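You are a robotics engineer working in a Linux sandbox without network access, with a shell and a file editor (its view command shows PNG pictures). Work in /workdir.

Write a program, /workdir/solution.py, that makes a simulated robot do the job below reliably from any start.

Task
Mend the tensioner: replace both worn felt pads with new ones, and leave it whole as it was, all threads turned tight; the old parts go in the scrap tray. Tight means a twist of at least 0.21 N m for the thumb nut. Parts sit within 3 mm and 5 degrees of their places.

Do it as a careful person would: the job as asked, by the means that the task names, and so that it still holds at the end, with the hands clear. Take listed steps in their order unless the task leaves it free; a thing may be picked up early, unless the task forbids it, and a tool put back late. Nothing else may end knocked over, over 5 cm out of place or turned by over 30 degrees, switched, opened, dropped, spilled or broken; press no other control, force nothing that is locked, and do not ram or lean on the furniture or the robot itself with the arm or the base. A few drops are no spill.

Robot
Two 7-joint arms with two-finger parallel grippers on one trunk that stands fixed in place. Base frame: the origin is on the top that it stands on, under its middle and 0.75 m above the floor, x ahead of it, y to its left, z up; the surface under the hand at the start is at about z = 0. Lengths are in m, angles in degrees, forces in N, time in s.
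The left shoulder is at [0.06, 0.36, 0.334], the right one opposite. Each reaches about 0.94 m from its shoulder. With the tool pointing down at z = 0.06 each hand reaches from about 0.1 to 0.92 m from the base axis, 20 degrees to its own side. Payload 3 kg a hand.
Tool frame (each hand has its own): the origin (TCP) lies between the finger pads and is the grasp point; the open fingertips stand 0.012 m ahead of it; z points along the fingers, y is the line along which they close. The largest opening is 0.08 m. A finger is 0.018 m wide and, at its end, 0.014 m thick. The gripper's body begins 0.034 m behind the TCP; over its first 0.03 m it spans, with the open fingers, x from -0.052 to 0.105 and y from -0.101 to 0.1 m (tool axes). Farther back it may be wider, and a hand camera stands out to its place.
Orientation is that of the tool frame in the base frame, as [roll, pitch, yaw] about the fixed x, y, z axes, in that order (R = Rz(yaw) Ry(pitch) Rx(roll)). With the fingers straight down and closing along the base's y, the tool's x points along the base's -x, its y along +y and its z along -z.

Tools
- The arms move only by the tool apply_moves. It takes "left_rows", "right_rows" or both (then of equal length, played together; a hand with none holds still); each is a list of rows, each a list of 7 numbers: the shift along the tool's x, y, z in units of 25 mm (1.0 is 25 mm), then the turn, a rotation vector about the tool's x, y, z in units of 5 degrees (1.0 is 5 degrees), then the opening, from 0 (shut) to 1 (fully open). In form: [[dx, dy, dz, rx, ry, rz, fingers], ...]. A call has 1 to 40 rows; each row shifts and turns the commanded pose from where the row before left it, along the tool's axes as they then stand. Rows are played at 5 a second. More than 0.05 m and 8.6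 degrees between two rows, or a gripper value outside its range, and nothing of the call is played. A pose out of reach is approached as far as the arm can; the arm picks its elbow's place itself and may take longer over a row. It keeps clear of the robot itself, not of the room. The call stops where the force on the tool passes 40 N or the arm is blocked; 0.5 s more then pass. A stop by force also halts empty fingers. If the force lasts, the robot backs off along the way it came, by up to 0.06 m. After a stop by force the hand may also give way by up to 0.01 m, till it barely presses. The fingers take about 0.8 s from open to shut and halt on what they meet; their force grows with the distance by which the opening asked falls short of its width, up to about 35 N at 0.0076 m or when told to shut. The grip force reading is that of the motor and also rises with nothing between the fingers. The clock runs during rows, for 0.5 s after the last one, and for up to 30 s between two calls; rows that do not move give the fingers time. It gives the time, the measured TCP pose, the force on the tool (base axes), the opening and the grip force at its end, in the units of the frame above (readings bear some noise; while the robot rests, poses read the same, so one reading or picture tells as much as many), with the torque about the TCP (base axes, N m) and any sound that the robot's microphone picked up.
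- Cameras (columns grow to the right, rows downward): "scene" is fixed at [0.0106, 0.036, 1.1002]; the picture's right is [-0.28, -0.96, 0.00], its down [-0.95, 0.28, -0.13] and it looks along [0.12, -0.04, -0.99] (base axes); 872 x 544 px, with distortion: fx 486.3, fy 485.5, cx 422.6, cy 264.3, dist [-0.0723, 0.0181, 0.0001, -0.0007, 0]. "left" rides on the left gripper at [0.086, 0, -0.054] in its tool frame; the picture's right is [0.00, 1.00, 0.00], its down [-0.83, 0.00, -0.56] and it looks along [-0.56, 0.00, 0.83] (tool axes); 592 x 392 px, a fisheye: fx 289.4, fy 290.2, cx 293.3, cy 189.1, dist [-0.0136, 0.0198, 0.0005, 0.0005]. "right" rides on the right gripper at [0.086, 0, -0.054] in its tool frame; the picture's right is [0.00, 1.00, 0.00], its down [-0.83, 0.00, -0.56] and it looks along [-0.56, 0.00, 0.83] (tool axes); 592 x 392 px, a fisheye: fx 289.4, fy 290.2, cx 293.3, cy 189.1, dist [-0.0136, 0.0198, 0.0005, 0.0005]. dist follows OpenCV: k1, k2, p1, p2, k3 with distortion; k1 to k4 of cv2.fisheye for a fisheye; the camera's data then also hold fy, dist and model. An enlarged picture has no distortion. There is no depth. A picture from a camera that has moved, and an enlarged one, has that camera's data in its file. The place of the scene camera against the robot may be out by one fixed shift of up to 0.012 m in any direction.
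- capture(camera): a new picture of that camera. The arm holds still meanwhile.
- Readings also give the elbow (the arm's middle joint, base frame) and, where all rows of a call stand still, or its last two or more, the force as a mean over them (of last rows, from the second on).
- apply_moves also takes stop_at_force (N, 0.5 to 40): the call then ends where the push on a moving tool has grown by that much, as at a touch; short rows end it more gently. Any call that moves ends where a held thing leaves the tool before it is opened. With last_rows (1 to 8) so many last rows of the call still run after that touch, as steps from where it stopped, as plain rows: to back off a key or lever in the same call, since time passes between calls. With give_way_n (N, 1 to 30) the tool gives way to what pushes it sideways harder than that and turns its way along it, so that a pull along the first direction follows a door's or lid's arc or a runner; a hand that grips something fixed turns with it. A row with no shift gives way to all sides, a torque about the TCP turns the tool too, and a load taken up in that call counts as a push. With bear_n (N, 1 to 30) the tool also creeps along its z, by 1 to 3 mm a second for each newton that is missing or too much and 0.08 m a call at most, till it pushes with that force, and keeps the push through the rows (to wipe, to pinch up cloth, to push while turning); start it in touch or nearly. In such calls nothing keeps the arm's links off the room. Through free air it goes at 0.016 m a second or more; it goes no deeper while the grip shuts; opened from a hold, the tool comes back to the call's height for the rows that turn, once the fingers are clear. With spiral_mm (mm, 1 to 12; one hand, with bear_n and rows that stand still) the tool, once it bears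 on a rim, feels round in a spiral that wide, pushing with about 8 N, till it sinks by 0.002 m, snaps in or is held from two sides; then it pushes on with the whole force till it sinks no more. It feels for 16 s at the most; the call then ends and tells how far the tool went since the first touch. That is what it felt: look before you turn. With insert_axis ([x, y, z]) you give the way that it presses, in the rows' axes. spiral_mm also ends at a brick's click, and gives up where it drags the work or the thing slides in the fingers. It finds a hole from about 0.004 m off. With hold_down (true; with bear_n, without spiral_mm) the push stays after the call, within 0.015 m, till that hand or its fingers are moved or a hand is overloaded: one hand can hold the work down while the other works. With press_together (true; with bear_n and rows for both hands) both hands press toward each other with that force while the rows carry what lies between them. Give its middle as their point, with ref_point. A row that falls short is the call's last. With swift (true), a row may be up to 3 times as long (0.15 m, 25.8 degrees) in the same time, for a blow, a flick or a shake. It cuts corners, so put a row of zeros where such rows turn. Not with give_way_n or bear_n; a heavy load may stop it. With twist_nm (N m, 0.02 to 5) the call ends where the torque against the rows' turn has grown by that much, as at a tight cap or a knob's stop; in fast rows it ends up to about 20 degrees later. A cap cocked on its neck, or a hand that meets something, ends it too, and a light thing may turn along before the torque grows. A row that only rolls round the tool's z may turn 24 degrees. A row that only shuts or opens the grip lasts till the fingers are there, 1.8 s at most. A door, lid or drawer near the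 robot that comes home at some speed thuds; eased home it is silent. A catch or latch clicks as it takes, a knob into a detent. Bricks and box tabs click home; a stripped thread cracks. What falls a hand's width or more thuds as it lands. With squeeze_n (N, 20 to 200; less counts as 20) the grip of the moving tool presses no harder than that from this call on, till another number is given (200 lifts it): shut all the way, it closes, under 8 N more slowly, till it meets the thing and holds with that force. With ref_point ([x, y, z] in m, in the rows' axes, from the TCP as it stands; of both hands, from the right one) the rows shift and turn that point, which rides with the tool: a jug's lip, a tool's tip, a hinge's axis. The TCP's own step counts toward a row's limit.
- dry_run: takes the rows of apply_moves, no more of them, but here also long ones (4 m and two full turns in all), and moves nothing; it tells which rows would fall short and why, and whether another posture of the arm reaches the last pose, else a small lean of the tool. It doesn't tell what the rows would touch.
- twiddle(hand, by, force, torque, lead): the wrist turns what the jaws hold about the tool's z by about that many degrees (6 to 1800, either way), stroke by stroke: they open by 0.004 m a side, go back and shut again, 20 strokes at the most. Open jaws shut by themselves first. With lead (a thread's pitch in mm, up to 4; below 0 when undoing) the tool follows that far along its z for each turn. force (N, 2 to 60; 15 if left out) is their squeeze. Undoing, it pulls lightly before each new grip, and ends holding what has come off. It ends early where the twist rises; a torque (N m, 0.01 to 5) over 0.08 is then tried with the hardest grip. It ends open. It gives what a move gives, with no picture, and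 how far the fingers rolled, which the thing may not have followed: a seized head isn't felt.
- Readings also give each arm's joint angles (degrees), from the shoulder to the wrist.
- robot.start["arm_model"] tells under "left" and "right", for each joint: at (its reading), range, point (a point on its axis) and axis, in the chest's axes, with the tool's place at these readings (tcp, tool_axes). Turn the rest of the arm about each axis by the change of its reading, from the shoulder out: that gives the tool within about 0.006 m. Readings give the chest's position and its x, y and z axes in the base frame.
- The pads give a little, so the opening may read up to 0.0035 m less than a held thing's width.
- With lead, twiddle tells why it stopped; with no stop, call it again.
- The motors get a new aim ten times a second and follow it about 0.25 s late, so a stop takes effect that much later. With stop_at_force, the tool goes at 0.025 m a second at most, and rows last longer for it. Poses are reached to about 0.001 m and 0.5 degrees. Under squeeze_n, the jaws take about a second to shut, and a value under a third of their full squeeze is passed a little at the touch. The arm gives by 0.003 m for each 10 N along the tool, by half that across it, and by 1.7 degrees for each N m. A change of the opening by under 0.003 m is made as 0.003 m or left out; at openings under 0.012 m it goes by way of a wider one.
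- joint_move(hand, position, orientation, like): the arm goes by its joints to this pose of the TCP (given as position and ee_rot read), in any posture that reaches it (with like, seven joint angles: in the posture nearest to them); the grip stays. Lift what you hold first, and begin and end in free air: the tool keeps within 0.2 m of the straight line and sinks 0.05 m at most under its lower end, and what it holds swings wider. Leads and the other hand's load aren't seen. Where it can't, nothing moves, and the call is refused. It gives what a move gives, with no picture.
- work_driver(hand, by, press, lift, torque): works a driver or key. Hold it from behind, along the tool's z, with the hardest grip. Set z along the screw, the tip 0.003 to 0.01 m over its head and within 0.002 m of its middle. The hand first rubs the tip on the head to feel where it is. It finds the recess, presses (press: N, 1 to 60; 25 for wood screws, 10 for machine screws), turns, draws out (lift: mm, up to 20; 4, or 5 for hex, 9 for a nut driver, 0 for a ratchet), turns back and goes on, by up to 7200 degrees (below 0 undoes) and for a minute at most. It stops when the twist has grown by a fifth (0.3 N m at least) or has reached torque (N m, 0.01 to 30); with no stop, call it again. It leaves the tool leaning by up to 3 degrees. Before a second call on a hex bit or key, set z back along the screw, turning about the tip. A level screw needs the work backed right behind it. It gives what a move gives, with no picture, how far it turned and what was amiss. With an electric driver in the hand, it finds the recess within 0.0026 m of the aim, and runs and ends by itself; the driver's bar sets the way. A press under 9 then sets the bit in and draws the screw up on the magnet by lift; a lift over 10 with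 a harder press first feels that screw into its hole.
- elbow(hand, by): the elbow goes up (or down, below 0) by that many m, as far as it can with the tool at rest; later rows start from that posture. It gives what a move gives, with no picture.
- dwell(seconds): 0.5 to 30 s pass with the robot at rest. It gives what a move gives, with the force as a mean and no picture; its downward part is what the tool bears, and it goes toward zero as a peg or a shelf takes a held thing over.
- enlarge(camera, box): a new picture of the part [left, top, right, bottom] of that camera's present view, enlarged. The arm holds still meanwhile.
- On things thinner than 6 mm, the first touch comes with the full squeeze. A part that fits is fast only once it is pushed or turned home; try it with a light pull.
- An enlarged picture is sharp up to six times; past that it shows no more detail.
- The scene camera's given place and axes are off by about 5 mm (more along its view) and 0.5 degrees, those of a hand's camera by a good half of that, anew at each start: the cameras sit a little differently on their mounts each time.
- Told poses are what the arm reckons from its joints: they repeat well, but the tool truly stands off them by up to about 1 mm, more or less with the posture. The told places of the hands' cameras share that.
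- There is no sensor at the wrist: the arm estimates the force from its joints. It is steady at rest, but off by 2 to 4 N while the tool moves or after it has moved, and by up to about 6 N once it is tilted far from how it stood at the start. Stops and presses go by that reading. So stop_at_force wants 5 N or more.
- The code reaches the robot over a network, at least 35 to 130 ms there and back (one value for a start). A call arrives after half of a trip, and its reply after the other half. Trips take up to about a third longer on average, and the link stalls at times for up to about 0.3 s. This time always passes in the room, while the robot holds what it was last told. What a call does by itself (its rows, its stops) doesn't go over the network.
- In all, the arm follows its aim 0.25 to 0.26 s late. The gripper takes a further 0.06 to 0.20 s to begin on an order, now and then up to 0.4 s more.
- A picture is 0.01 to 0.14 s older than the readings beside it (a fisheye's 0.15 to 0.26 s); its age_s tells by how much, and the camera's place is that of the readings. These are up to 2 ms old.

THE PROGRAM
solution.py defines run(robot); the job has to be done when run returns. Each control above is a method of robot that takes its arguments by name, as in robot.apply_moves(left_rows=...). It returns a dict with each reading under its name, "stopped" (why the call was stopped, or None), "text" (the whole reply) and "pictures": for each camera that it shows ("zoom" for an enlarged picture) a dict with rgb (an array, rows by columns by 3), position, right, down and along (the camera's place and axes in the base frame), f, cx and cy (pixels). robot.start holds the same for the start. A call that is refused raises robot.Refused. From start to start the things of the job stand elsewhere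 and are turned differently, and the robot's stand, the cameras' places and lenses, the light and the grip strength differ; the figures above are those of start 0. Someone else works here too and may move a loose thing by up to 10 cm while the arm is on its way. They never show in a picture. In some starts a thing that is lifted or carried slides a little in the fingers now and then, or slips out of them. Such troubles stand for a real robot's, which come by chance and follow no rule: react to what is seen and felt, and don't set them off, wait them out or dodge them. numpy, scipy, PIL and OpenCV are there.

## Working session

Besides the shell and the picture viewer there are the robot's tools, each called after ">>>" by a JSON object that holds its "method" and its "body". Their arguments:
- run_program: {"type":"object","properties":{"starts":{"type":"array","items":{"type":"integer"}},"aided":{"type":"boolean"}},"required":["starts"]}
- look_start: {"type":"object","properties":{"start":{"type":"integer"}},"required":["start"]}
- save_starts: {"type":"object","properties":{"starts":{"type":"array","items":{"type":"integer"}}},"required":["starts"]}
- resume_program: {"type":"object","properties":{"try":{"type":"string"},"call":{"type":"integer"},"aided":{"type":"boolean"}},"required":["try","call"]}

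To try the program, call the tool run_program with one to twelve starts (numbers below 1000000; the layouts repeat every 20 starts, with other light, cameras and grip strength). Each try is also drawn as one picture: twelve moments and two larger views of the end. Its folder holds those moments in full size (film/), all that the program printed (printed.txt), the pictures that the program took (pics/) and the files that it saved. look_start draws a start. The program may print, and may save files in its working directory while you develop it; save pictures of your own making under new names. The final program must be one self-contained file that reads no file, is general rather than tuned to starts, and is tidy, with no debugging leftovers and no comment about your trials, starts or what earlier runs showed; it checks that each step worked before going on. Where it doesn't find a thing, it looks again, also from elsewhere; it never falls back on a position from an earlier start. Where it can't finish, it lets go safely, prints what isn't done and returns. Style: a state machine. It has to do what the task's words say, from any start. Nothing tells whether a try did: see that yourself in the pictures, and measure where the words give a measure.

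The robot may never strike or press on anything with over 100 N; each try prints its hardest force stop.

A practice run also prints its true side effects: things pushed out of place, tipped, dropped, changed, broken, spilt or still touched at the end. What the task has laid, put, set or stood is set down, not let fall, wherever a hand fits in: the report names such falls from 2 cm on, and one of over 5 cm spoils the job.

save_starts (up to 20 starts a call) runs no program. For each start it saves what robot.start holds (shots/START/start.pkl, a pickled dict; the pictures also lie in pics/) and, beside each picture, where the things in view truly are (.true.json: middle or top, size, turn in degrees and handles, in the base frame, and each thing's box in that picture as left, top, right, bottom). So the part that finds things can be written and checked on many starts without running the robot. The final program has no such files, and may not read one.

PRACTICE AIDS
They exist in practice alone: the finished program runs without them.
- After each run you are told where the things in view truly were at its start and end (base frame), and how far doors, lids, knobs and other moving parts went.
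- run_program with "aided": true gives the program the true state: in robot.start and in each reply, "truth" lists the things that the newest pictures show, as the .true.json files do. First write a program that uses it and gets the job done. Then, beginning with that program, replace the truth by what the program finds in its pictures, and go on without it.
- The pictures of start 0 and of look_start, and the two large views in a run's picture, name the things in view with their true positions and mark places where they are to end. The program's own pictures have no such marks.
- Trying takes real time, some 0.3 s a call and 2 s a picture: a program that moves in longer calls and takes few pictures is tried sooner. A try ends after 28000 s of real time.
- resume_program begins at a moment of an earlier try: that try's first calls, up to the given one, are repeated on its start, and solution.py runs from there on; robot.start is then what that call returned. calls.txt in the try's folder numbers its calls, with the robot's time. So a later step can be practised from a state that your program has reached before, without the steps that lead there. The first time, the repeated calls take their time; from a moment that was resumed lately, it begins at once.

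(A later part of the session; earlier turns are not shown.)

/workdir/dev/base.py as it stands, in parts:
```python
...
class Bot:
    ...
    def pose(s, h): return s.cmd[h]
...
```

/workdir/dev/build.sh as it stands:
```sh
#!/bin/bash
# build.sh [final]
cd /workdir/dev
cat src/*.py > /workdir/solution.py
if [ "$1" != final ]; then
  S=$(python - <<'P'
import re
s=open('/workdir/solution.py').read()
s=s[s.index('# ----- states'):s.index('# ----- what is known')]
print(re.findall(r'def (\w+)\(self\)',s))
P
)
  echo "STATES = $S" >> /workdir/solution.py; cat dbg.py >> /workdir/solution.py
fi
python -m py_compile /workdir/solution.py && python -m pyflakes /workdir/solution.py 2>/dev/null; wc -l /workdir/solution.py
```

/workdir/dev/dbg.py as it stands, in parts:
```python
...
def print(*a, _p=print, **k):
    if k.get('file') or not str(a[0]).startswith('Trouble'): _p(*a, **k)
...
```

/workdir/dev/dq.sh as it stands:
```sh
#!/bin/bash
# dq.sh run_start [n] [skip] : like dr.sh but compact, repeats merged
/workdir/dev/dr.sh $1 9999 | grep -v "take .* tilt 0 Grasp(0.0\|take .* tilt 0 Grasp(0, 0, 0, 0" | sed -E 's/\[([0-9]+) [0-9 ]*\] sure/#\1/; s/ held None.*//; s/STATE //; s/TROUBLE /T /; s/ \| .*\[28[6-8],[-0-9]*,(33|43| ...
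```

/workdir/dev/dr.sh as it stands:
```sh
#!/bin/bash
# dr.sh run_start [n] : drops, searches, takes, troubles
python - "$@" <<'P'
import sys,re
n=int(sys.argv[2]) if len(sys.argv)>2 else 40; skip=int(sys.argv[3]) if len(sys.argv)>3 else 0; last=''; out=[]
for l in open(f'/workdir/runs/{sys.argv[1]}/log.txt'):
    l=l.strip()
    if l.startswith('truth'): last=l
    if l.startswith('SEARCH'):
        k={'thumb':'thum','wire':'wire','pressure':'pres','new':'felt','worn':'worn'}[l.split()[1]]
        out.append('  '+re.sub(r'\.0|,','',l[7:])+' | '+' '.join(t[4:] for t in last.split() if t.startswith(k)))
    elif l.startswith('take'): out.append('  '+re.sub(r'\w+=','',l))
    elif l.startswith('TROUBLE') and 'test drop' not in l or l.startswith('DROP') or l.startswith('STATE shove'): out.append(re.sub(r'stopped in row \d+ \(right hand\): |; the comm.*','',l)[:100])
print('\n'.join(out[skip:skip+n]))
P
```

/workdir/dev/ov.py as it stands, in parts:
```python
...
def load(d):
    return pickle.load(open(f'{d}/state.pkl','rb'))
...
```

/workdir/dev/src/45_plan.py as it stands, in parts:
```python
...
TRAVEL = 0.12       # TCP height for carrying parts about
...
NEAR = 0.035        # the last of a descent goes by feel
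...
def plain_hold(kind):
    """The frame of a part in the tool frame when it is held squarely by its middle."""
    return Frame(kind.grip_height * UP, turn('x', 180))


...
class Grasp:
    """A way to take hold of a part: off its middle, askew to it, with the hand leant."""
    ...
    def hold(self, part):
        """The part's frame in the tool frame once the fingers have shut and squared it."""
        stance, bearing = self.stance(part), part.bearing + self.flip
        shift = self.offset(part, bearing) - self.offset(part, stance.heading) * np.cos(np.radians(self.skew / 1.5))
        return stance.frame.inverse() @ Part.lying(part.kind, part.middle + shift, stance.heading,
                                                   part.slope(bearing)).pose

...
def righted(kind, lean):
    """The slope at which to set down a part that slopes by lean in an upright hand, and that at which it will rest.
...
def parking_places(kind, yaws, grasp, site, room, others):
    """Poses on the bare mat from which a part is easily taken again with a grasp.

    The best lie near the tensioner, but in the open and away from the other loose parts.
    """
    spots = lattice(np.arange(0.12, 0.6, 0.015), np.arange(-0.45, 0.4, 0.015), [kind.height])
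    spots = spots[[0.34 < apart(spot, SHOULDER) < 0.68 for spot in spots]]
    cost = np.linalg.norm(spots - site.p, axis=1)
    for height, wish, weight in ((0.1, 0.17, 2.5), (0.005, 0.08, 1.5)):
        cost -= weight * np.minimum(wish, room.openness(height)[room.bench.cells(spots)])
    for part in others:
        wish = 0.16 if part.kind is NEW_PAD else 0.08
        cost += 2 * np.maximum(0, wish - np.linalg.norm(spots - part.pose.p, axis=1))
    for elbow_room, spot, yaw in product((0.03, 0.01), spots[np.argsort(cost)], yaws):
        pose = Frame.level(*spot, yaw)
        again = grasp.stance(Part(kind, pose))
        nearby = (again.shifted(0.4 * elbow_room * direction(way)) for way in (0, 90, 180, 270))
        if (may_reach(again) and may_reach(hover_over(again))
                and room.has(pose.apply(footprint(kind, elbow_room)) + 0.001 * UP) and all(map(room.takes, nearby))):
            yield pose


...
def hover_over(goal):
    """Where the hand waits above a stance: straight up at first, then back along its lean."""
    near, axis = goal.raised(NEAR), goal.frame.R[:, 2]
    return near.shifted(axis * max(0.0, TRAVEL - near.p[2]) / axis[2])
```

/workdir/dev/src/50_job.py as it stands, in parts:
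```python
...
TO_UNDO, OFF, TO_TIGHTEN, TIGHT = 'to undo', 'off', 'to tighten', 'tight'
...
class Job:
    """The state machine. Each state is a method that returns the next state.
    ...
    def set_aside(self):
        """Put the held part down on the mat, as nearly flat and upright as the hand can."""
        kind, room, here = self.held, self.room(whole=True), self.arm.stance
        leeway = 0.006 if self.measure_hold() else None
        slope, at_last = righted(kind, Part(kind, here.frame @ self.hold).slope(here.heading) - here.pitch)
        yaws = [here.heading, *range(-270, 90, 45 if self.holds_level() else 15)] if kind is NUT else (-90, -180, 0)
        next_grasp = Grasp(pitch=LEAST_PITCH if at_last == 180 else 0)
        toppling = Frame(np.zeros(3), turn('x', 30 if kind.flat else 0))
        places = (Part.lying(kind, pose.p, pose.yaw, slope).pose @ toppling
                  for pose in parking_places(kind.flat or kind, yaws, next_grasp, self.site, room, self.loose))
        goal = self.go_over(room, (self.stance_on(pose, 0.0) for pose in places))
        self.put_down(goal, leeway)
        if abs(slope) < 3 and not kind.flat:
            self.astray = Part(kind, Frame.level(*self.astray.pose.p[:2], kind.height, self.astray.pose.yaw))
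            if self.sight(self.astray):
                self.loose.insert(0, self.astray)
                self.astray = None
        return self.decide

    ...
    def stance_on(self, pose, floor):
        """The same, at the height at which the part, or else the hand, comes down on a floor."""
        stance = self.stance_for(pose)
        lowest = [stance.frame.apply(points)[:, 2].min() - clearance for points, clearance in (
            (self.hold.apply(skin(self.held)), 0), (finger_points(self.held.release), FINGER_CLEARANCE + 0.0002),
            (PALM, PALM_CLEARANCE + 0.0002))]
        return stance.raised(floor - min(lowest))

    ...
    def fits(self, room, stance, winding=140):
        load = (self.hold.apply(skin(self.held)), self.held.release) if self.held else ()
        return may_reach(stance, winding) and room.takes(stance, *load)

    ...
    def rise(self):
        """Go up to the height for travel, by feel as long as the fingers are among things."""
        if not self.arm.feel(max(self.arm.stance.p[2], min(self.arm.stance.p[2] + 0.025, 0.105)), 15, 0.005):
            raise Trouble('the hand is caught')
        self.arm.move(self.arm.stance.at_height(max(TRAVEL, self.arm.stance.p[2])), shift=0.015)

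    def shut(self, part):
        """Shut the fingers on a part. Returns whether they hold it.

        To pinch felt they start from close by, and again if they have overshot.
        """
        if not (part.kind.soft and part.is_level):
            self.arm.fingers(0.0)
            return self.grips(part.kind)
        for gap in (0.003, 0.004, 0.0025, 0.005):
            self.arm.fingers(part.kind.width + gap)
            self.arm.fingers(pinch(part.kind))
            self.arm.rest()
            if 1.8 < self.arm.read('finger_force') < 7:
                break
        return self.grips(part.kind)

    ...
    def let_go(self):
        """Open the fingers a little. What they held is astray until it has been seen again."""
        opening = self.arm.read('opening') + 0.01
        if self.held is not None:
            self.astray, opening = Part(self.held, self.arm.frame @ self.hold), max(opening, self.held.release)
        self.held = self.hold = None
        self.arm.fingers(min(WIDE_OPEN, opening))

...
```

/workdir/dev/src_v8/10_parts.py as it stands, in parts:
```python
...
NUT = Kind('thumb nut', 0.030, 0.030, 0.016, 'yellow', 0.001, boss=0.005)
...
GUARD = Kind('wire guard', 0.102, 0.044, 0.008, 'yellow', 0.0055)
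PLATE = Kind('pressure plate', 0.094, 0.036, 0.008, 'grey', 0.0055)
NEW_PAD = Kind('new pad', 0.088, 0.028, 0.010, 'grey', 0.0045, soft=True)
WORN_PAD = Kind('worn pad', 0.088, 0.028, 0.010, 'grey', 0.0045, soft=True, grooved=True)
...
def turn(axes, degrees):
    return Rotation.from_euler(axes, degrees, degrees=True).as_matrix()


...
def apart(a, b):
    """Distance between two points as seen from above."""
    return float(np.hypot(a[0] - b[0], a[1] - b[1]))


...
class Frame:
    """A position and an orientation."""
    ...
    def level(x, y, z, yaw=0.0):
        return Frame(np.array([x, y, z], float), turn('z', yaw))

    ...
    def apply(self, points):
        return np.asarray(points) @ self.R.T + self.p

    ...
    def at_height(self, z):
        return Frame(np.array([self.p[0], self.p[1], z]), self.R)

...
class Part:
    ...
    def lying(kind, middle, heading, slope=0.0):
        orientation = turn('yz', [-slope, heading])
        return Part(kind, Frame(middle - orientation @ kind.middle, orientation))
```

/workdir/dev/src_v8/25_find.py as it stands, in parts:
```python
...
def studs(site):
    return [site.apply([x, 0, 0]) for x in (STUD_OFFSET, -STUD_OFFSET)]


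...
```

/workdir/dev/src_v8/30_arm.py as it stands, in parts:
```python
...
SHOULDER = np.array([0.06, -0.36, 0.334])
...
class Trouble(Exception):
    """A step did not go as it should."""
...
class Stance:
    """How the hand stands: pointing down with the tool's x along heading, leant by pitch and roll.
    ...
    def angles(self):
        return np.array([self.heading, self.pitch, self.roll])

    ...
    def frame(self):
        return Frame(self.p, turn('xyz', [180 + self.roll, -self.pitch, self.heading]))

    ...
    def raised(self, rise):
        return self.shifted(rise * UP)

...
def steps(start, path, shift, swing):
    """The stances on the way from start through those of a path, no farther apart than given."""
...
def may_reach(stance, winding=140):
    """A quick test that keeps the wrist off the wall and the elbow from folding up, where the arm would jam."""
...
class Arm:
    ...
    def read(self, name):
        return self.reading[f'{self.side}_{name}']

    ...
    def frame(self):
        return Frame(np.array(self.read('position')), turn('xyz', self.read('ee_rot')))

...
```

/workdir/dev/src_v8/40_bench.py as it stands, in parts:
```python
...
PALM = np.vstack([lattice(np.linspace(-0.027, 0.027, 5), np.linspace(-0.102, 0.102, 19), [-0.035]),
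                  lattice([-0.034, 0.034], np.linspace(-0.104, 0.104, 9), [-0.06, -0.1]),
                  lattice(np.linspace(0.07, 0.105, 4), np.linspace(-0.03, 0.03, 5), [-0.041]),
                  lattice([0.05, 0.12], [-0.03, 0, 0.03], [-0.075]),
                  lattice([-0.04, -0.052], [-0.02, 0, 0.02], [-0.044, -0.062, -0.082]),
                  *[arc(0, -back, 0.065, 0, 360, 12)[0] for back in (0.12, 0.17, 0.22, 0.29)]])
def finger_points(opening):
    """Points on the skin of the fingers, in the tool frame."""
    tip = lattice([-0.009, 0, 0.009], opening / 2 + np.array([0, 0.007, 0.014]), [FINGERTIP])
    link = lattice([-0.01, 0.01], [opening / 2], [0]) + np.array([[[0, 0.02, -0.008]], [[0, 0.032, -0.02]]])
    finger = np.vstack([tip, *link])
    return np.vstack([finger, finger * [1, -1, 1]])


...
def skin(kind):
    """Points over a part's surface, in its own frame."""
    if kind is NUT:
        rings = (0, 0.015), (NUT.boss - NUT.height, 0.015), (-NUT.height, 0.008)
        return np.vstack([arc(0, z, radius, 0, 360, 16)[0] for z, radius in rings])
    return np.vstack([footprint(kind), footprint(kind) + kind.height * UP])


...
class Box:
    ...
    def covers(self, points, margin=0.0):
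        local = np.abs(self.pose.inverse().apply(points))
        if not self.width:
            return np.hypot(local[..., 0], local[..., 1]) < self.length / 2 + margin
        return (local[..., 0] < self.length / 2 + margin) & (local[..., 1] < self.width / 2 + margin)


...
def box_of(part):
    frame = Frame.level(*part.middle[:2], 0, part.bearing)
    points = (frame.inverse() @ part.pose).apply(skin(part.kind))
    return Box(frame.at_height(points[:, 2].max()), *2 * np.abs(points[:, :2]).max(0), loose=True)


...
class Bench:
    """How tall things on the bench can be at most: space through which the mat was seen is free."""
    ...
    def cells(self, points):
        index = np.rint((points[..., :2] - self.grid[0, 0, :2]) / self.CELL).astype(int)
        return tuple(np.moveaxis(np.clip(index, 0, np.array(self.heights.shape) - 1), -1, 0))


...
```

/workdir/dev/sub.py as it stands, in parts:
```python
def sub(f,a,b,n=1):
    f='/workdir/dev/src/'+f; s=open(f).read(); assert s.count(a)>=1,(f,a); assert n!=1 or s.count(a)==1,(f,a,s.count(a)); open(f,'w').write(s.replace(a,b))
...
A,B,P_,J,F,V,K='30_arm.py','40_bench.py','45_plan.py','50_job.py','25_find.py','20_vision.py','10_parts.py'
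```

```bash
cd /workdir; dev/dq.sh 074_start820 45; echo; dev/dq.sh 074_start824 50
```

```text
DROP pressure plate 180 far 37 side -2
  pressure plate #191 0.74 [254 45 16] tilt 178 bearing 86 | [254,44,16]/-95.0/0
T lift_off 228 the worn pad is not seen on the stack
  worn pad #237 0.62 [302 84 62] tilt 170 bearing 117 | [306,87,42]/-54.0/9 [301,84,62]/-62.0/10
  take worn pad tilt 10 Grasp(0, 0, 0, 0, 0.005, 0.016)
T fetch 261 the worn pad is caught
T recover 265 the hand is caught
   x6
DROP new pad 350 far 35 side -4
  new pad #361 0.76 [253 77 17] tilt 179 bearing 93 | [59,227,5]/-160.0/0 [253,76,17]/-87.0/0
shove call 377 t548
  new pad #387 0.76 [250 149 17] tilt 180 bearing 92 | [59,227,5]/-160.0/0 [250,148,17]/-88.0/0
  take new pad tilt 0 Grasp(-0.012, 0, 0, 0, 0, 0.016)
T lift_off 453 the worn pad is not seen on the stack
  worn pad #462 0.66 [306 87 42] tilt 171 bearing -54 | [306,87,42]/-54.0/9 [318,-186,9]/0.0/0
  take worn pad tilt 9 Grasp(-0.024, 0, -10, 0, 0.005, 0.016)
T fetch 485 the worn pad is caught
T recover 489 the hand is caught
   x12

DROP thumb nut 84 far 35 side 31
  thumb nut #95 0.65 [151 161 9] tilt 5 bearing -135 | [237,162,72]/-90.0/0 [150,161,8]/173.0/0
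DROP wire guard 171 far -14 side 73
  wire guard #182 0.68 [303 216 14] tilt 171 bearing -59 | [302,217,13]/-59.0/170
  take wire guard tilt 9 Grasp(0, -15, 10, 0, 0, 0.016)
DROP pressure plate 228 far 62 side 0
  pressure plate #239 0.71 [177 129 13] tilt 163 bearing 86 | [176,129,12]/-94.0/17
  take pressure plate tilt 17 Grasp(0.012, -30, -25, 0, -0.004, 0.008)
T fetch 264 the fingers did not shut on the pressure plate
  pressure plate #273 0.71 [179 127 12] tilt 18 bearing 89 | [179,128,12]/-90.0/20
shove call 289 t488
  pressure plate #299 0.76 [179 94 5] tilt 2 bearing 90 | [178,95,4]/-90.0/0
DROP worn pad 332 far 50 side -14
  worn pad #343 0.70 [185 118 15] tilt 8 bearing 87 | [238,130,33]/-90.0/0 [184,118,15]/-93.0/8
  take worn pad tilt 8 Grasp(0.024, -30, -10, 0, -0.002, 0.016)
T discard 374 something lies where the worn pad was to go
DROP new pad 409 far 23 side 2
  new pad #420 0.75 [177 131 14] tilt 1 bearing -93 | [177,130,13]/-93.0/180 [304,292,5]/-30.0/0
T fetch 441 the fingers met something over the new pad
  new pad #450 0.72 [177 130 14] tilt 2 bearing -93 | [177,130,13]/-93.0/180 [304,292,5]/-30.0/0
T fetch 469 the arm was blocked (arm near the robot's body)
  new pad #478 0.70 [177 130 14] tilt 178 bearing 87 | [177,130,13]/-93.0/180 [304,292,5]/-30.0/0
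T fetch 514 the fingers did not shut on the new pad
  new pad #523 0.73 [172 135 14] tilt 174 bearing 66 | [172,135,14]/-114.0/174 [304,292,5]/-30.0/0
  take new pad tilt 6 Grasp(0.024, 0, -25, 0, 0, 0.016)
T set_aside 548 there is no room to put the new pad down
   x18
```

```bash
cd /workdir; grep -n "TROUBLE" runs/074_start820/log.txt | head -4; awk '/^   (17[6-9]|18[0-9]|2[0-2][0-9]) t|truth (1[6-9][0-9]|2[0-2][0-9]) |^STATE/' runs/074_start820/log.txt | awk '/call 1[6-9][0-9] /{f=1} /call 2[3-9][0-9] /{f=0} f' | sed -E 's/ J \[.*\] / /; s/(felt|thum|wire|scra)\[[^ ]* ?//g; s/ held.*//' | cut -c1-170 | head -70
```

```text
282:TROUBLE lift_off 228 the worn pad is not seen on the stack
316:TROUBLE fetch 261 the worn pad is caught
321:TROUBLE recover 265 the hand is caught
326:TROUBLE recover 269 the hand is caught
STATE decide call 167 t314
STATE lift_off call 167 t314
   truth 171 pres[287,80,52]/-90.0/0 worn[287,80,33]/-90.0/0 worn[287,80,43]/-90.0/0 
   176 t328.0 {'right_rows': 1} [287.0, 80.1, 120.2] [179.9, 0.2, -90.0] F [0.2, -0.9, -2.5] Mz -0.09 op 0.0355 38.8  
   177 t328.8 {'right_rows': 1, 'stop_at_force': 15} [286.9, 80.3, 120.1] [179.9, 0.2, -90.0] F [0.3, -0.7, -2.5] Mz -0.08 op 0.0355 38.8  
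   178 t329.6 {'right_rows': 1} [286.9, 80.3, 120.1] [179.9, 0.2, -90.0] F [0.3, -0.6, -2.5] Mz -0.09 op 0.0355 39.4  
   180 t330.8 {'right_rows': 3} [249.3, 78.3, 120.1] [-179.9, 0.2, -72.9] F [0.0, -0.4, -1.2] Mz 0.03 op 0.0355 39.0  
   181 t331.8 {'right_rows': 1} [249.3, 78.3, 120.1] [-179.9, 0.2, -72.9] F [0.4, -0.7, 0.6] Mz 0.08 op 0.0562 0.1  
   182 t333.1 {'right_rows': 1} [249.3, 78.3, 120.0] [-180.0, 0.2, -72.9] F [0.4, -0.6, 0.4] Mz 0.08 op 0.0 27.5  
STATE recover call 182 t333
   183 t333.9 {'right_rows': 1} [249.3, 78.3, 120.0] [-179.9, 0.2, -72.9] F [0.4, -0.6, 0.5] Mz 0.08 op 0.0 27.4  
   184 t335.3 {'right_rows': 1} [249.2, 78.3, 119.9] [-179.9, 0.2, -72.9] F [0.3, -0.6, 0.5] Mz 0.07 op 0.0462 0.1  
   186 t336.1 {'right_rows': 1, 'stop_at_force': 15} [249.3, 78.3, 120.0] [-179.9, 0.2, -72.9] F [0.4, -0.6, 0.5] Mz 0.08 op 0.0462 0.0  
   187 t336.9 {'right_rows': 1} [249.3, 78.3, 120.0] [-179.9, 0.2, -72.9] F [0.3, -0.7, 0.6] Mz 0.08 op 0.0462 0.0  
STATE decide call 187 t337
STATE search call 187 t337
   189 t341.1 {'right_rows': 18} [219.5, 82.1, 150.2] [179.7, 0.2, 171.7] F [-1.1, -0.1, 0.6] Mz -0.03 op 0.0799 0.0  
   truth 191 pres[254,44,16]/-95.0/0 worn[288,80,33]/-90.0/0 worn[288,80,43]/-90.0/0 
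   truth 195 pres[254,44,16]/-95.0/0 worn[288,80,33]/-90.0/0 worn[288,80,43]/-90.0/0 
   truth 199 pres[254,44,16]/-95.0/0 worn[288,80,33]/-90.0/0 worn[288,80,43]/-90.0/0 
   201 t350.9 {'right_rows': 8} [279.4, 74.0, 150.2] [-180.0, 0.0, -8.1] F [0.5, -0.6, 0.7] Mz -0.01 op 0.0799 0.1  
   202 t351.7 {'right_rows': 1} [279.4, 74.0, 150.3] [-180.0, 0.0, -8.3] F [-0.1, -1.2, 0.5] Mz 0.05 op 0.0799 0.1  
   truth 203 pres[254,44,16]/-95.0/0 worn[288,80,33]/-90.0/0 worn[288,80,43]/-90.0/0 
   205 t354.1 {'right_rows': 8} [267.5, 102.0, 150.3] [-179.8, -0.3, 51.6] F [0.6, -1.1, 0.8] Mz 0.13 op 0.0799 0.0  
   206 t354.8 {'right_rows': 1} [267.6, 101.9, 150.3] [-179.8, -0.3, 51.4] F [0.7, -1.1, 0.6] Mz 0.14 op 0.0799 0.1  
   truth 207 pres[254,44,16]/-95.0/0 worn[288,80,33]/-90.0/0 worn[288,80,43]/-90.0/0 
STATE decide call 207 t355
STATE fetch call 207 t355
   209 t368.8 {'right_rows': 23} [251.0, 9.7, 120.2] [-179.9, 0.4, -94.2] F [0.2, -0.2, 0.3] Mz 0.06 op 0.0522 0.1  
   210 t369.8 {'right_rows': 2} [251.0, 10.4, 60.2] [-179.9, 0.3, -94.2] F [-0.8, -1.0, 0.3] Mz 0.03 op 0.0522 0.0  
   211 t372.7 {'right_rows': 12, 'stop_at_force': 8} [251.1, 10.1, 25.0] [-179.9, 0.4, -94.1] F [0.6, -0.4, 1.0] Mz 0.19 op 0.0522 0.0  
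   212 t374.6 {'right_rows': 1} [251.3, 10.1, 25.1] [-179.8, 0.4, -94.1] F [0.5, -0.5, 0.9] Mz 0.21 op 0.0359 38.7  
   213 t376.2 {'right_rows': 5, 'stop_at_force': 15} [250.6, 9.3, 45.1] [-179.9, 0.1, -94.1] F [0.3, 0.3, -4.0] Mz -0.05 op 0.0359 39.7  
   214 t377.6 {'right_rows': 4} [251.0, 9.3, 120.9] [-179.8, 0.3, -94.2] F [0.3, -0.3, -1.7] Mz 0.08 op 0.0359 39.0  
STATE decide call 214 t378
STATE set_aside call 214 t378
   215 t378.3 {'right_rows': 1} [250.8, 9.6, 121.3] [-179.8, 0.3, -94.2] F [0.2, -0.5, -1.3] Mz -0.04 op 0.0359 38.8  
   truth 216 pres[253,42,100]/-94.0/21 worn[290,81,79]/-85.0/17 worn[291,82,89]/-84.0/17 
   218 t381.2 {'right_rows': 9} [450.7, -291.1, 118.8] [180.0, 0.1, -90.1] F [-1.2, 0.6, -1.4] Mz 0.11 op 0.0359 39.2  
   219 t382.2 {'right_rows': 2} [449.9, -289.8, 81.8] [-179.9, 0.2, -90.1] F [-0.4, 0.3, -1.3] Mz 0.13 op 0.0359 39.9  
   220 t387.8 {'right_rows': 25, 'stop_at_force': 14} [450.5, -289.7, 13.5] [-180.0, 0.6, -89.9] F [-0.4, -0.8, 0.0] Mz 0.17 op 0.0359 39.2 : the force on the tool change
   221 t388.8 {'right_rows': 1} [450.6, -289.4, 13.5] [-180.0, 0.1, -89.9] F [0.2, -0.6, 1.8] Mz 0.27 op 0.0459 0.0  
   222 t390.6 {'right_rows': 6} [449.6, -289.9, 120.0] [-180.0, 0.1, -89.9] F [-0.6, 0.5, -0.5] Mz -0.25 op 0.0459 0.1  
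   223 t391.3 {'right_rows': 1} [449.8, -289.8, 120.0] [-180.0, 0.1, -89.9] F [-0.7, 0.2, -0.6] Mz -0.25 op 0.0459 0.1  
   truth 224 pres[450,-254,4]/-90.0/0 worn[306,87,42]/-54.0/9 worn[301,84,62]/-62.0/10 
STATE decide call 224 t391
STATE lift_off call 224 t391
   226 t396.5 {'right_rows': 21} [286.8, 80.5, 121.5] [179.9, 0.2, -90.1] F [-0.2, -1.2, 0.1] Mz 0.09 op 0.0429 0.0  
   227 t397.3 {'right_rows': 1} [287.2, 80.2, 121.7] [179.9, 0.2, -90.0] F [-0.2, -0.9, -0.1] Mz 0.01 op 0.0429 0.0  
   truth 228 worn[306,87,42]/-54.0/9 worn[301,84,62]/-62.0/10 
STATE recover call 228 t397
   229 t398.2 {'right_rows': 1} [287.2, 80.2, 121.7] [179.9, 0.2, -90.0] F [-0.2, -0.9, -0.1] Mz 0.01 op 0.0429 0.0  
```

```bash
cd /workdir; awk '/^   (25[5-9]|26[0-9]|27[0-9]|28[0-9]|29[0-9]) t/' runs/074_start820/log.txt | sed -E 's/ J \[.*\] / /' | cut -c1-190 | head -36; echo; awk '/take new pad tilt 6/{f=1} f' runs/074_start824/log.txt | cut -c1-220 | head -24
```

```text
   255 t428.8 {'right_rows': 14} [301.2, 84.9, 122.0] [-179.7, 0.1, -62.8] F [0.3, -0.8, 0.9] Mz 0.05 op 0.044 0.0  
   256 t429.5 {'right_rows': 1} [301.3, 84.8, 103.5] [-179.8, 0.1, -62.7] F [-0.8, -0.1, 0.6] Mz 0.29 op 0.044 0.1  
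   257 t430.3 {'right_rows': 1} [302.0, 84.2, 102.0] [-179.8, 0.1, -62.7] F [-1.2, 0.3, -0.2] Mz 0.14 op 0.044 0.1  
   258 t433.3 {'right_rows': 12, 'stop_at_force': 8} [301.7, 84.5, 67.0] [-179.7, 0.1, -62.7] F [0.3, -0.6, 0.6] Mz 0.11 op 0.044 0.0  
   259 t434.4 {'right_rows': 1} [301.6, 84.2, 67.0] [-179.9, 0.1, -62.7] F [0.2, -0.8, 0.2] Mz 0.07 op 0.0207 39.5  
   260 t435.6 {'right_rows': 10, 'stop_at_force': 15} [301.5, 84.1, 67.4] [-180.0, -0.2, -62.9] F [0.2, 0.4, -0.5] Mz -0.01 op 0.0207 39.4  the force on the tool changed by as much as was as
   261 t436.8 {'right_rows': 10, 'stop_at_force': 15} [301.5, 83.8, 67.8] [180.0, -0.5, -63.1] F [0.1, -0.6, 0.6] Mz 0.2 op 0.0207 39.5  the force on the tool changed by as much as was asked
   262 t437.5 {'right_rows': 1} [301.7, 83.9, 67.6] [-179.9, -0.1, -62.7] F [0.8, 0.2, 0.1] Mz 0.15 op 0.0207 38.6  
   264 t438.6 {'right_rows': 5, 'stop_at_force': 15} [301.5, 83.8, 67.9] [-179.9, -0.3, -62.9] F [0.0, -0.1, 0.3] Mz 0.12 op 0.0207 38.6  the force on the tool changed by as much as was aske
   265 t439.8 {'right_rows': 5, 'stop_at_force': 15} [301.5, 83.7, 68.2] [-179.9, -0.4, -63.0] F [-0.1, 0.1, 0.3] Mz 0.04 op 0.0207 38.4  the force on the tool changed by as much as was aske
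   266 t440.5 {'right_rows': 1} [301.5, 83.7, 67.9] [179.8, 0.2, -63.0] F [0.1, 0.0, -0.4] Mz 0.09 op 0.0207 39.4  
   268 t441.7 {'right_rows': 5, 'stop_at_force': 15} [301.5, 83.6, 68.5] [179.8, -0.1, -62.9] F [0.3, -0.3, 1.2] Mz 0.03 op 0.0207 38.2  the force on the tool changed by as much as was asked
   269 t442.8 {'right_rows': 5, 'stop_at_force': 15} [301.5, 83.6, 68.7] [179.8, -0.2, -62.8] F [0.2, 0.1, 0.3] Mz 0.08 op 0.0207 39.2  the force on the tool changed by as much as was asked;
   270 t443.6 {'right_rows': 1} [301.6, 83.6, 68.5] [179.9, 0.2, -62.7] F [0.4, -3.1, 0.5] Mz 0.18 op 0.0207 39.3  
   272 t444.7 {'right_rows': 5, 'stop_at_force': 15} [301.3, 83.5, 68.8] [180.0, 0.0, -63.1] F [0.3, -0.3, -1.2] Mz 0.1 op 0.0207 38.4  the force on the tool changed by as much as was asked;
   273 t445.9 {'right_rows': 5, 'stop_at_force': 15} [301.5, 83.5, 69.1] [179.7, -0.3, -62.9] F [0.5, 0.1, -0.4] Mz 0.17 op 0.0207 38.9  the force on the tool changed by as much as was asked
   274 t446.6 {'right_rows': 1} [301.5, 83.5, 68.9] [179.8, 0.1, -62.9] F [-0.4, -3.1, 0.0] Mz 0.18 op 0.0207 39.4  
   276 t447.8 {'right_rows': 5, 'stop_at_force': 15} [301.4, 83.5, 69.2] [179.9, -0.3, -63.0] F [-0.2, 0.9, -0.3] Mz -0.12 op 0.0207 38.4  the force on the tool changed by as much as was ask
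   277 t448.9 {'right_rows': 5, 'stop_at_force': 15} [301.4, 83.4, 69.4] [-180.0, -0.4, -63.0] F [-0.2, 0.5, -0.5] Mz 0.13 op 0.0207 39.0  the force on the tool changed by as much as was ask
   278 t449.7 {'right_rows': 1} [301.6, 83.6, 69.2] [-179.9, 0.0, -62.5] F [-0.1, -2.8, -0.4] Mz 0.19 op 0.0207 39.2  
   280 t450.8 {'right_rows': 5, 'stop_at_force': 15} [301.6, 83.5, 69.5] [-179.9, 0.1, -62.5] F [-0.7, -1.3, -0.6] Mz 0.14 op 0.0207 39.2  the force on the tool changed by as much as was ask
   281 t451.9 {'right_rows': 5, 'stop_at_force': 15} [301.5, 83.6, 69.8] [179.8, -0.1, -62.8] F [0.0, 0.0, -0.3] Mz 0.14 op 0.0207 39.2  the force on the tool changed by as much as was asked
   282 t452.7 {'right_rows': 1} [301.5, 83.5, 69.9] [179.8, -0.1, -62.8] F [-0.7, 0.3, -0.3] Mz 0.16 op 0.0207 39.2  
   284 t453.9 {'right_rows': 5, 'stop_at_force': 15} [301.4, 83.5, 70.0] [179.6, 0.0, -63.0] F [-0.2, -1.5, 0.2] Mz 0.11 op 0.0207 39.0  the force on the tool changed by as much as was asked
   285 t455.0 {'right_rows': 5, 'stop_at_force': 15} [301.4, 83.5, 70.5] [179.9, -0.2, -63.0] F [-0.4, -0.2, -0.4] Mz 0.06 op 0.0207 39.1  the force on the tool changed by as much as was ask
   286 t455.8 {'right_rows': 1} [301.4, 83.5, 70.6] [179.8, -0.2, -62.9] F [-0.4, -2.8, 0.9] Mz 0.1 op 0.0207 38.4  
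   288 t457.5 {'right_rows': 5, 'stop_at_force': 15} [302.3, 84.3, 96.0] [-180.0, 0.3, -63.0] F [-0.1, 0.3, -1.1] Mz 0.08 op 0.0207 38.7  
   289 t458.5 {'right_rows': 2} [301.6, 84.6, 120.0] [-180.0, 0.3, -62.9] F [-0.4, -0.3, 0.4] Mz -0.11 op 0.0207 39.2  
   290 t459.3 {'right_rows': 1} [301.9, 84.5, 119.9] [-179.9, 0.3, -62.9] F [-0.3, -0.4, 0.5] Mz -0.08 op 0.0207 39.5  
   293 t463.2 {'right_rows': 5} [179.1, 235.7, 120.0] [-180.0, -6.4, -89.6] F [0.1, 0.1, 0.3] Mz 0.01 op 0.0207 39.3  
   294 t464.5 {'right_rows': 4} [179.7, 227.1, 49.1] [-180.0, -6.1, -89.6] F [-1.3, -0.6, -0.3] Mz 0.08 op 0.0207 39.3  
   295 t467.5 {'right_rows': 12, 'stop_at_force': 6} [179.8, 227.3, 14.6] [-180.0, -6.1, -89.6] F [0.0, -0.4, 0.7] Mz 0.27 op 0.0207 39.5  
   296 t468.5 {'right_rows': 1} [179.8, 227.2, 14.5] [-180.0, -6.1, -89.6] F [0.0, -0.2, 0.6] Mz 0.27 op 0.0377 0.0  
   297 t470.2 {'right_rows': 6} [179.8, 235.3, 121.3] [-179.9, -6.0, -89.6] F [0.7, -0.2, -0.5] Mz 0.09 op 0.0377 0.0  
   298 t471.0 {'right_rows': 1} [179.6, 235.3, 120.9] [-180.0, -6.1, -89.6] F [0.7, -0.1, -0.5] Mz 0.1 op 0.0377 0.1  

  take new pad tilt 6 Grasp(along=0.024, skew=0, pitch=-25, flip=0, depth=0, play=0.016)
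   542 t854.1 {'right_rows': 2} [162.6, 113.0, 60.1] [-179.6, 25.1, -113.7] F [-1.3, 0.0, 1.4] Mz -0.21 op 0.044 0.0 J [99, 26, -19, 151, -2, -19, 19]  
   543 t857.1 {'right_rows': 12, 'stop_at_force': 8} [162.7, 112.8, 26.1] [-179.7, 25.2, -113.7] F [-0.9, 0.7, -0.8] Mz -0.06 op 0.044 0.0 J [97, 32, -16, 149, -2, -24, 20]  
   544 t858.2 {'right_rows': 1} [162.7, 112.7, 26.5] [-179.7, 25.3, -113.8] F [-0.9, 0.1, 0.4] Mz -0.12 op 0.0208 39.3 J [97, 32, -17, 149, -2, -24, 20]  
   545 t859.8 {'right_rows': 5, 'stop_at_force': 15} [163.2, 113.1, 45.8] [-179.7, 25.2, -113.7] F [-0.4, 0.7, -0.4] Mz -0.15 op 0.0208 38.8 J [98, 29, -18, 150, -2, -22, 19]  
   546 t861.5 {'right_rows': 5} [151.4, 87.7, 121.1] [-179.8, 25.1, -113.8] F [-1.1, 0.5, -0.3] Mz -0.09 op 0.0208 38.9 J [116, 12, -32, 159, 10, -12, 9]  
STATE decide call 546 t862 held new pad ['worn'] ['off', 'off'] [-1, -1] loose [('worn pad', [135.0, 2.0]), ('pressure plate', [179.0, 94.0]), ('wire guard', [301.0, -14.0]), ('thumb nut', [211.0, -15.0]), ('thumb nut', 
STATE set_aside call 546 t862 held new pad ['worn'] ['off', 'off'] [-1, -1] loose [('worn pad', [135.0, 2.0]), ('pressure plate', [179.0, 94.0]), ('wire guard', [301.0, -14.0]), ('thumb nut', [211.0, -15.0]), ('thumb nut
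   547 t862.4 {'right_rows': 1} [151.5, 87.9, 120.9] [-179.7, 25.2, -113.7] F [-1.2, 0.5, -0.2] Mz -0.08 op 0.0208 38.4 J [116, 12, -32, 159, 10, -12, 9]  
   truth 548 felt[161,110,110]/-114.0/177 felt[304,292,5]/-30.0/0 pres[179,95,4]/-90.0/0 wire[300,-14,4]/-90.0/180 thum[210,-15,8]/168.0/0 thum[149,161,8]/175.0/0 worn[237,131,33]/-91.0/0 worn[136,2,5]/0.0/0 scra[257,-16
  see 548 new pad (160.5 106.9 115.7|0.3 2.6 -114.0) sup 0.73 r1.33 b0.97 g144 groove1.21
  hold True new pad (-16.8 0.5 -9.2|0.1 -22.6 -0.2)
TROUBLE set_aside 548 there is no room to put the new pad down
STATE recover call 548 t862 held new pad ['worn'] ['off', 'off'] [-1, -1] loose [('worn pad', [135.0, 2.0]), ('pressure plate', [179.0, 94.0]), ('wire guard', [301.0, -14.0]), ('thumb nut', [211.0, -15.0]), ('thumb nut',
   549 t865.3 {'right_rows': 1} [151.5, 87.9, 120.9] [-179.8, 25.2, -113.7] F [-1.1, 0.4, -0.1] Mz -0.09 op 0.0208 38.5 J [116, 12, -32, 159, 10, -12, 9]  
   551 t866.3 {'right_rows': 1, 'stop_at_force': 15} [151.5, 87.9, 120.9] [-179.8, 25.2, -113.7] F [-1.1, 0.4, -0.2] Mz -0.08 op 0.0208 39.4 J [116, 12, -32, 159, 10, -12, 9]  
   552 t867.1 {'right_rows': 1} [151.5, 87.9, 120.9] [-179.8, 25.2, -113.7] F [-1.2, 0.5, -0.2] Mz -0.08 op 0.0208 39.0 J [116, 12, -32, 159, 10, -12, 9]  
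STATE set_aside call 552 t867 held new pad ['worn'] ['off', 'off'] [-1, -1] loose [('worn pad', [135.0, 2.0]), ('pressure plate', [179.0, 94.0]), ('wire guard', [301.0, -14.0]), ('thumb nut', [211.0, -15.0]), ('thumb nut
   553 t868.0 {'right_rows': 1} [151.5, 87.9, 120.9] [-179.8, 25.2, -113.7] F [-1.2, 0.4, -0.2] Mz -0.09 op 0.0208 38.7 J [116, 12, -32, 159, 10, -12, 9]  
   truth 554 felt[161,110,110]/-114.0/177 felt[304,292,5]/-30.0/0 pres[179,95,4]/-90.0/0 wire[300,-14,4]/-90.0/180 thum[210,-15,8]/168.0/0 thum[149,161,8]/175.0/0 worn[237,131,33]/-91.0/0 worn[136,2,5]/0.0/0 scra[257,-16
  see 554 new pad (160.4 106.8 115.7|0.2 2.6 -114.0) sup 0.74 r1.33 b0.97 g129 groove1.24
  hold True new pad (-16.7 0.6 -9.1|0.1 -22.6 -0.2)
TROUBLE set_aside 554 there is no room to put the new pad down
STATE recover call 554 t868 held new pad ['worn'] ['off', 'off'] [-1, -1] loose [('worn pad', [135.0, 2.0]), ('pressure plate', [179.0, 94.0]), ('wire guard', [301.0, -14.0]), ('thumb nut', [211.0, -15.0]), ('thumb nut',
```

```bash
cd /workdir; dev/build.sh; grep "^STATE set_aside call 546" runs/074_start824/log.txt | cut -c1-600; cat > dev/t_824.py <<'E'
exec(open('/workdir/dev/ov.py').read().split("if __name__")[0])
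S=load('/workdir/runs/074_start824')
j=Job.__new__(Job); j.bench=Bench(); j.bench.heights=S['heights']; j.site=Frame.level(.237,.13,.064,-90); j.tray=Frame.level(.257,-.16,.028,-90)
j.stack=[WORN_PAD]; j.nuts=[OFF,OFF]; j.scrap=[]; j.taken=[]; j.tried=[]
j.loose=[Part(WORN_PAD,Frame.level(.135,.002,.01,0)),Part(PLATE,Frame.level(.179,.094,.008,-90)),Part(GUARD,Frame.level(.301,-.014,.008,-90)),Part(NUT,Frame.level(.211,-.015,.016)),Part(NUT,Frame.level(.149,.161,.016)),Part(NEW_PAD,Frame.level(.304,.292,.01,-30))]
j.held=NEW_PAD; j.hold=plain_hold(NEW_PAD)@Frame(np.array([-16.8,.5,-9.2])/1000,turn('xyz',[.1,-22.6,-.2]))
class A: pass
j.arm=A(); j.arm.stance=Stance(np.array([.1515,.0879,.12]),-113.7,-25,0,0.0); j.arm.balks=[]; j.arm.hitch=lambda p:None
room=j.room(whole=True); here=j.arm.stance; kind=NEW_PAD
print('fits here',j.fits(room,here,160),may_reach(here,160))
slope,at_last=righted(kind,Part(kind,here.frame@j.hold).slope(here.heading)-here.pitch); print(slope,at_last)
P=list(islice(parking_places(kind,(-90,-180,0),Grasp(),j.site,room,j.loose),400)); print(len(P))
G=[j.stance_on(Part.lying(kind,p.p,p.yaw,slope).pose,0) for p in P]
print(G[0].p,G[0].angles, sum(map(may_reach,G)), sum(j.fits(room,g) for g in G), sum(j.fits(room,g) and j.fits(room,g.raised(NEAR)) for g in G))
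g=G[0]; t=g.frame
print('palm',t.apply(PALM)[:,2].min(),'fing',t.apply(finger_points(kind.release))[:,2].min(),'load',t.apply(j.hold.apply(skin(kind)))[:,2].min())
ok=[g for g in G if j.fits(room,g)]
for g in ok[:5]:
    h=hover_over(g); print(g.p.round(3),g.angles.round(),j.fits(room,h),[[all(j.fits(room,s,160) if w is low_ways else may_reach(s,160) for s in steps(here,way,.02,10)) for way in w(here,h,j.site.at_height(TRAVEL).p)] for w in (low_ways,high_ways)])
E
python dev/t_824.py; grep -n "TROUBLE" runs/074_start824/log.txt | head -8; awk '/TROUBLE discard 374/{exit} /call 36[0-9]/{f=1} f' runs/074_start824/log.txt | cut -c1-200 | tail -12
```

```text
2217 /workdir/solution.py
STATE set_aside call 546 t862 held new pad ['worn'] ['off', 'off'] [-1, -1] loose [('worn pad', [135.0, 2.0]), ('pressure plate', [179.0, 94.0]), ('wire guard', [301.0, -14.0]), ('thumb nut', [211.0, -15.0]), ('thumb nut', [151.0, 161.0]), ('new pad', [305.0, 292.0])] dry 91 cpu108
315:TROUBLE fetch 264 the fingers did not shut on the pressure plate
432:TROUBLE discard 374 something lies where the worn pad was to go
506:TROUBLE fetch 441 the fingers met something over the new pad
535:TROUBLE fetch 469 stopped in row 2 (right hand): the arm was blocked (arm near the robot's body); the commanded pose is now the measured one
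581:TROUBLE fetch 514 the fingers did not shut on the new pad
620:TROUBLE set_aside 548 there is no room to put the new pad down
630:TROUBLE set_aside 554 there is no room to put the new pad down
640:TROUBLE set_aside 560 there is no room to put the new pad down
STATE decide call 367 t616 held worn pad ['worn'] ['off', 'off'] [-1, -1] loose [('pressure plate', [179.0, 94.0]), ('wire guard', [301.0, -14.0]), ('thumb nut', [211.0, -15.0]), ('thumb nut', [151.0,
STATE discard call 367 t616 held worn pad ['worn'] ['off', 'off'] [-1, -1] loose [('pressure plate', [179.0, 94.0]), ('wire guard', [301.0, -14.0]), ('thumb nut', [211.0, -15.0]), ('thumb nut', [151.0
   369 t620.1 {'right_rows': 16} [288.4, -135.2, 119.3] [-179.9, 9.2, -0.6] F [0.8, 0.4, 1.2] Mz -0.12 op 0.0208 39.2 J [-73, 23, 104, 165, -32, 34, -116]  
   370 t621.0 {'right_rows': 1} [288.3, -135.3, 119.1] [-179.9, 9.0, -0.1] F [0.3, 1.3, -0.4] Mz -0.05 op 0.0208 38.8 J [-73, 23, 104, 165, -32, 34, -116]  
   truth 371 felt[89,155,5]/-38.0/0 felt[304,292,5]/-30.0/0 pres[178,95,4]/-90.0/0 wire[300,-14,4]/-90.0/180 thum[210,-15,8]/168.0/0 thum[149,161,8]/175.0/0 worn[237,131,33]/-91.0/0 worn[267,-135,99]/
  see 371 scrap tray (245.7 -149.9 28.0|-0.0 0.0 180.0) sup 0.48 r4.40 b0.95 g48 groove2.34
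  see 371 scrap tray (255.8 -160.1 28.0|0.0 -0.0 -90.1) sup 0.96 r4.38 b0.95 g49 groove0.95
  see 371 scrap tray (255.8 -160.1 28.0|0.0 -0.0 -90.1) sup 0.96 r4.38 b0.95 g49 groove0.95
  see 371 scrap tray (255.8 -160.1 28.0|0.0 -0.0 -90.1) sup 0.96 r4.38 b0.95 g49 groove0.95
   372 t622.8 {'right_rows': 4} [278.6, -134.5, 55.7] [-179.9, 9.1, -0.1] F [-0.2, 0.5, -0.1] Mz 0.07 op 0.0208 38.8 J [-28, 16, 60, 165, -31, 17, -118]  
   373 t624.5 {'right_rows': 12, 'stop_at_force': 6} [278.3, -134.6, 46.4] [-179.9, 9.0, -0.1] F [0.0, 0.3, -0.2] Mz -0.11 op 0.0208 39.3 J [-21, 17, 52, 164, -35, 16, -115]  the force on the tool cha
   374 t625.6 {'right_rows': 9, 'stop_at_force': 6} [278.5, -134.7, 44.9] [-179.9, 9.0, -0.1] F [0.4, 0.2, -0.4] Mz -0.1 op 0.0208 38.7 J [-20, 18, 51, 164, -35, 16, -114]  the force on the tool changTraceback (most recent call last):
  File "/workdir/dev/t_824.py", line 3, in <module>
    j=Job.__new__(Job); j.bench=Bench(); j.bench.heights=S['heights']; j.site=Frame.level(.237,.13,.064,-90); j.tray=Frame.level(.257,-.16,.028,-90)
      ^^^
NameError: name 'Job' is not defined
```

```bash
cd /workdir; head -12 dev/ov.py; sed -i '1a exec(open("/workdir/dev/src/50_job.py").read())' dev/t_824.py; python dev/t_824.py
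```

```text
# ov.py rundir out cols cell [n or n:kindprefix]...   overlays of logged sightings
import pickle,glob,sys,json,os
for f in sorted(glob.glob('/workdir/dev/src/[0-4]*.py')): exec(open(f).read())
KINDS={k.name:k for k in (NUT,GUARD,PLATE,NEW_PAD,WORN_PAD,TRAY)}
def kind_of(s):
    k=KINDS[s['kind']]; return replace(k,width=s.get('w',k.width)) if k.soft else k
def load(d):
    return pickle.load(open(f'{d}/state.pkl','rb'))
def view(d,n,S=None):
    S=S or load(d); caps=[int(l.split()[0]) for l in open(f'{d}/calls.txt') if 'capture' in l]
    fs=sorted(glob.glob(f'{d}/pics/*_right.png'),key=lambda f:int(os.path.basename(f).split('_')[0]))[1:]; f=fs[caps.index(n)]
    P=json.load(open(f[:-3]+'json')); P['rgb']=cv2.imread(f)[:,:,::-1]
fits here True True
0.0 0
20
[ 0.38422371 -0.26956945  0.01619195] [-1.79824991e+02 -2.26001965e+01 -2.50653448e-02] 20 7 5
palm 0.013680051647403539 fing 0.0016414279175401714 load 0.0
[ 0.369 -0.255  0.016] [-180.  -23.   -0.] False [[False, False, False, False, False, False, False, False, False, False], [False, False]]
[ 0.369 -0.24   0.016] [-180.  -23.   -0.] False [[False, False, False, False, False, False, False, False, False, False], [False, False]]
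[ 0.369 -0.225  0.016] [-180.  -23.   -0.] False [[False, False, False, False, False, False, False, False, False, False], [False, False]]
[ 0.369 -0.21   0.016] [-180.  -23.   -0.] False [[False, False, False, False, False, False, False, False, False, False], [False, False]]
[ 0.369 -0.195  0.016] [-180.  -23.   -0.] False [[False, False, False, False, False, False, False, False, False, False], [False, False]]
```

```bash
cd /workdir; cat >> dev/t_824.py <<'E'
h=room.heights.copy()
for b in room.boxes: h[b.covers(j.bench.grid)]=np.maximum(h[b.covers(j.bench.grid)],b.pose.p[2]+0.02)
im=cv2.applyColorMap(np.uint8(np.clip(h/.28*255,0,255)),cv2.COLORMAP_JET)
d=np.linalg.norm(j.bench.grid[...,:2]-SHOULDER[:2],axis=-1); im[(abs(d-.34)<.003)|(abs(d-.68)<.003)]=128
for p in P: im[j.bench.cells(p.p)]=255
cv2.imwrite('/tmp/h.png',cv2.resize(im[::-1,::-1],None,fx=3,fy=3,interpolation=cv2.INTER_NEAREST))
G=[j.stance_on(Part.lying(kind,p.p,p.yaw,22.6).pose,0) for p in P]; print([ (g.angles.round(),j.fits(room,g),j.fits(room,hover_over(g))) for g in G[:4]])
E
python dev/t_824.py | tail -1
```

```text
[(array([-180.,   -0.,   -0.]), True, True), (array([ 0., -0., -0.]), False, False), (array([-90.,  -0.,  -0.]), True, True), (array([-90.,  -0.,  -0.]), False, False)]
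```

View /tmp/h.png

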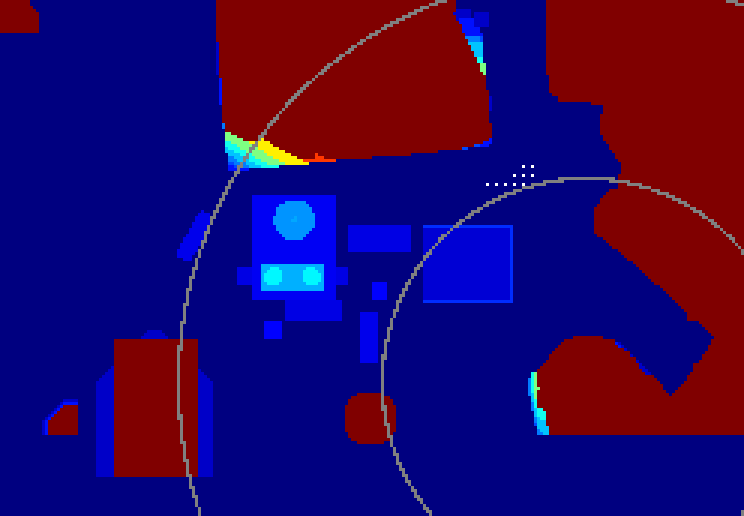

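```bash
cd /workdir/dev/src; python - <<'E'
exec(open('../sub.py').read())
sub(P_,"""    spots = spots[[0.34 < apart(spot, SHOULDER) < 0.68 for spot in spots]]
""","")
sub(P_,"""    for elbow_room, spot, yaw in product((0.03, 0.01), spots[np.argsort(cost)], yaws):
""","""    near, far = ([spot for spot in spots[np.argsort(cost)] if inner < apart(spot, SHOULDER) < outer]
                 for inner, outer in ((0.34, 0.68), (0.68, 0.8)))
    for elbow_room, spot, yaw in chain(product((0.03, 0.01), near, yaws), product([0.03], far, yaws)):
""")
sub(J,"""        slope, at_last = righted(kind, Part(kind, here.frame @ self.hold).slope(here.heading) - here.pitch)
""","""        lean = Part(kind, here.frame @ self.hold).slope(here.heading) - here.pitch
        best, at_last = righted(kind, lean)
""")
sub(J,"""        places = (Part.lying(kind, pose.p, pose.yaw, slope).pose @ toppling
""","""        places = (Part.lying(kind, pose.p, pose.yaw, slope).pose @ toppling for slope in (best, lean)
""")
sub(J,"""        if abs(slope) < 3 and not kind.flat:
""","""        if self.astray.tilt < 12 and not kind.flat:
""")
sub(J,"""15, 0.005):
            raise Trouble('the hand is caught')
""","""15, 0.005):
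            self.let_go()
            raise Trouble('the hand is caught')
""")
sub(J,"""        if not (part.kind.soft and part.is_level):
""","""        if not (part.kind.soft and (part.is_level or box_of(part).covers(np.array(studs(self.site))).any())):
""")
E
cat 00_head.py; grep -n "def studs" -A4 *.py | head -20; grep -n "def set_aside" -A22 50_job.py
```

```text
"""Mend the wire tensioner: replace its two worn felt pads.

The right arm does the work, guided by its hand camera; the left arm is put out of the way.
Lengths are in metres and angles in degrees unless a name says otherwise.
"""
from copy import copy
from dataclasses import dataclass, replace
from itertools import islice, product, starmap

import cv2
import numpy as np
from scipy.spatial.transform import Rotation


25_find.py:137:def studs(site):
25_find.py-138-    return [site.apply([x, 0, 0]) for x in (STUD_OFFSET, -STUD_OFFSET)]
25_find.py-139-
25_find.py-140-
25_find.py-141-def bare_studs(site):
--
25_find.py:145:def studs_with_nuts(site):
25_find.py-146-    return [(x, y, 0.0165, NUT_TOP) for x, y, _ in studs(site)]
25_find.py-147-
25_find.py-148-
151:    def set_aside(self):
152-        """Put the held part down on the mat, as nearly flat and upright as the hand can."""
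153-        kind, room, here = self.held, self.room(whole=True), self.arm.stance
154-        leeway = 0.006 if self.measure_hold() else None
155-        lean = Part(kind, here.frame @ self.hold).slope(here.heading) - here.pitch
156-        best, at_last = righted(kind, lean)
157-        yaws = [here.heading, *range(-270, 90, 45 if self.holds_level() else 15)] if kind is NUT else (-90, -180, 0)
158-        next_grasp = Grasp(pitch=LEAST_PITCH if at_last == 180 else 0)
159-        toppling = Frame(np.zeros(3), turn('x', 30 if kind.flat else 0))
160-        places = (Part.lying(kind, pose.p, pose.yaw, slope).pose @ toppling for slope in (best, lean)
161-                  for pose in parking_places(kind.flat or kind, yaws, next_grasp, self.site, room, self.loose))
162-        goal = self.go_over(room, (self.stance_on(pose, 0.0) for pose in places))
163-        self.put_down(goal, leeway)
164-        if self.astray.tilt < 12 and not kind.flat:
165-            self.astray = Part(kind, Frame.level(*self.astray.pose.p[:2], kind.height, self.astray.pose.yaw))
166-            if self.sight(self.astray):
167-                self.loose.insert(0, self.astray)
168-                self.astray = None
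169-        return self.decide
170-
171-    def discard(self):
172-        """Lay the held worn pad in the tray, and see that it lies there."""
173-        if self.tray is None and not self.look_about(self.note_tray):
```

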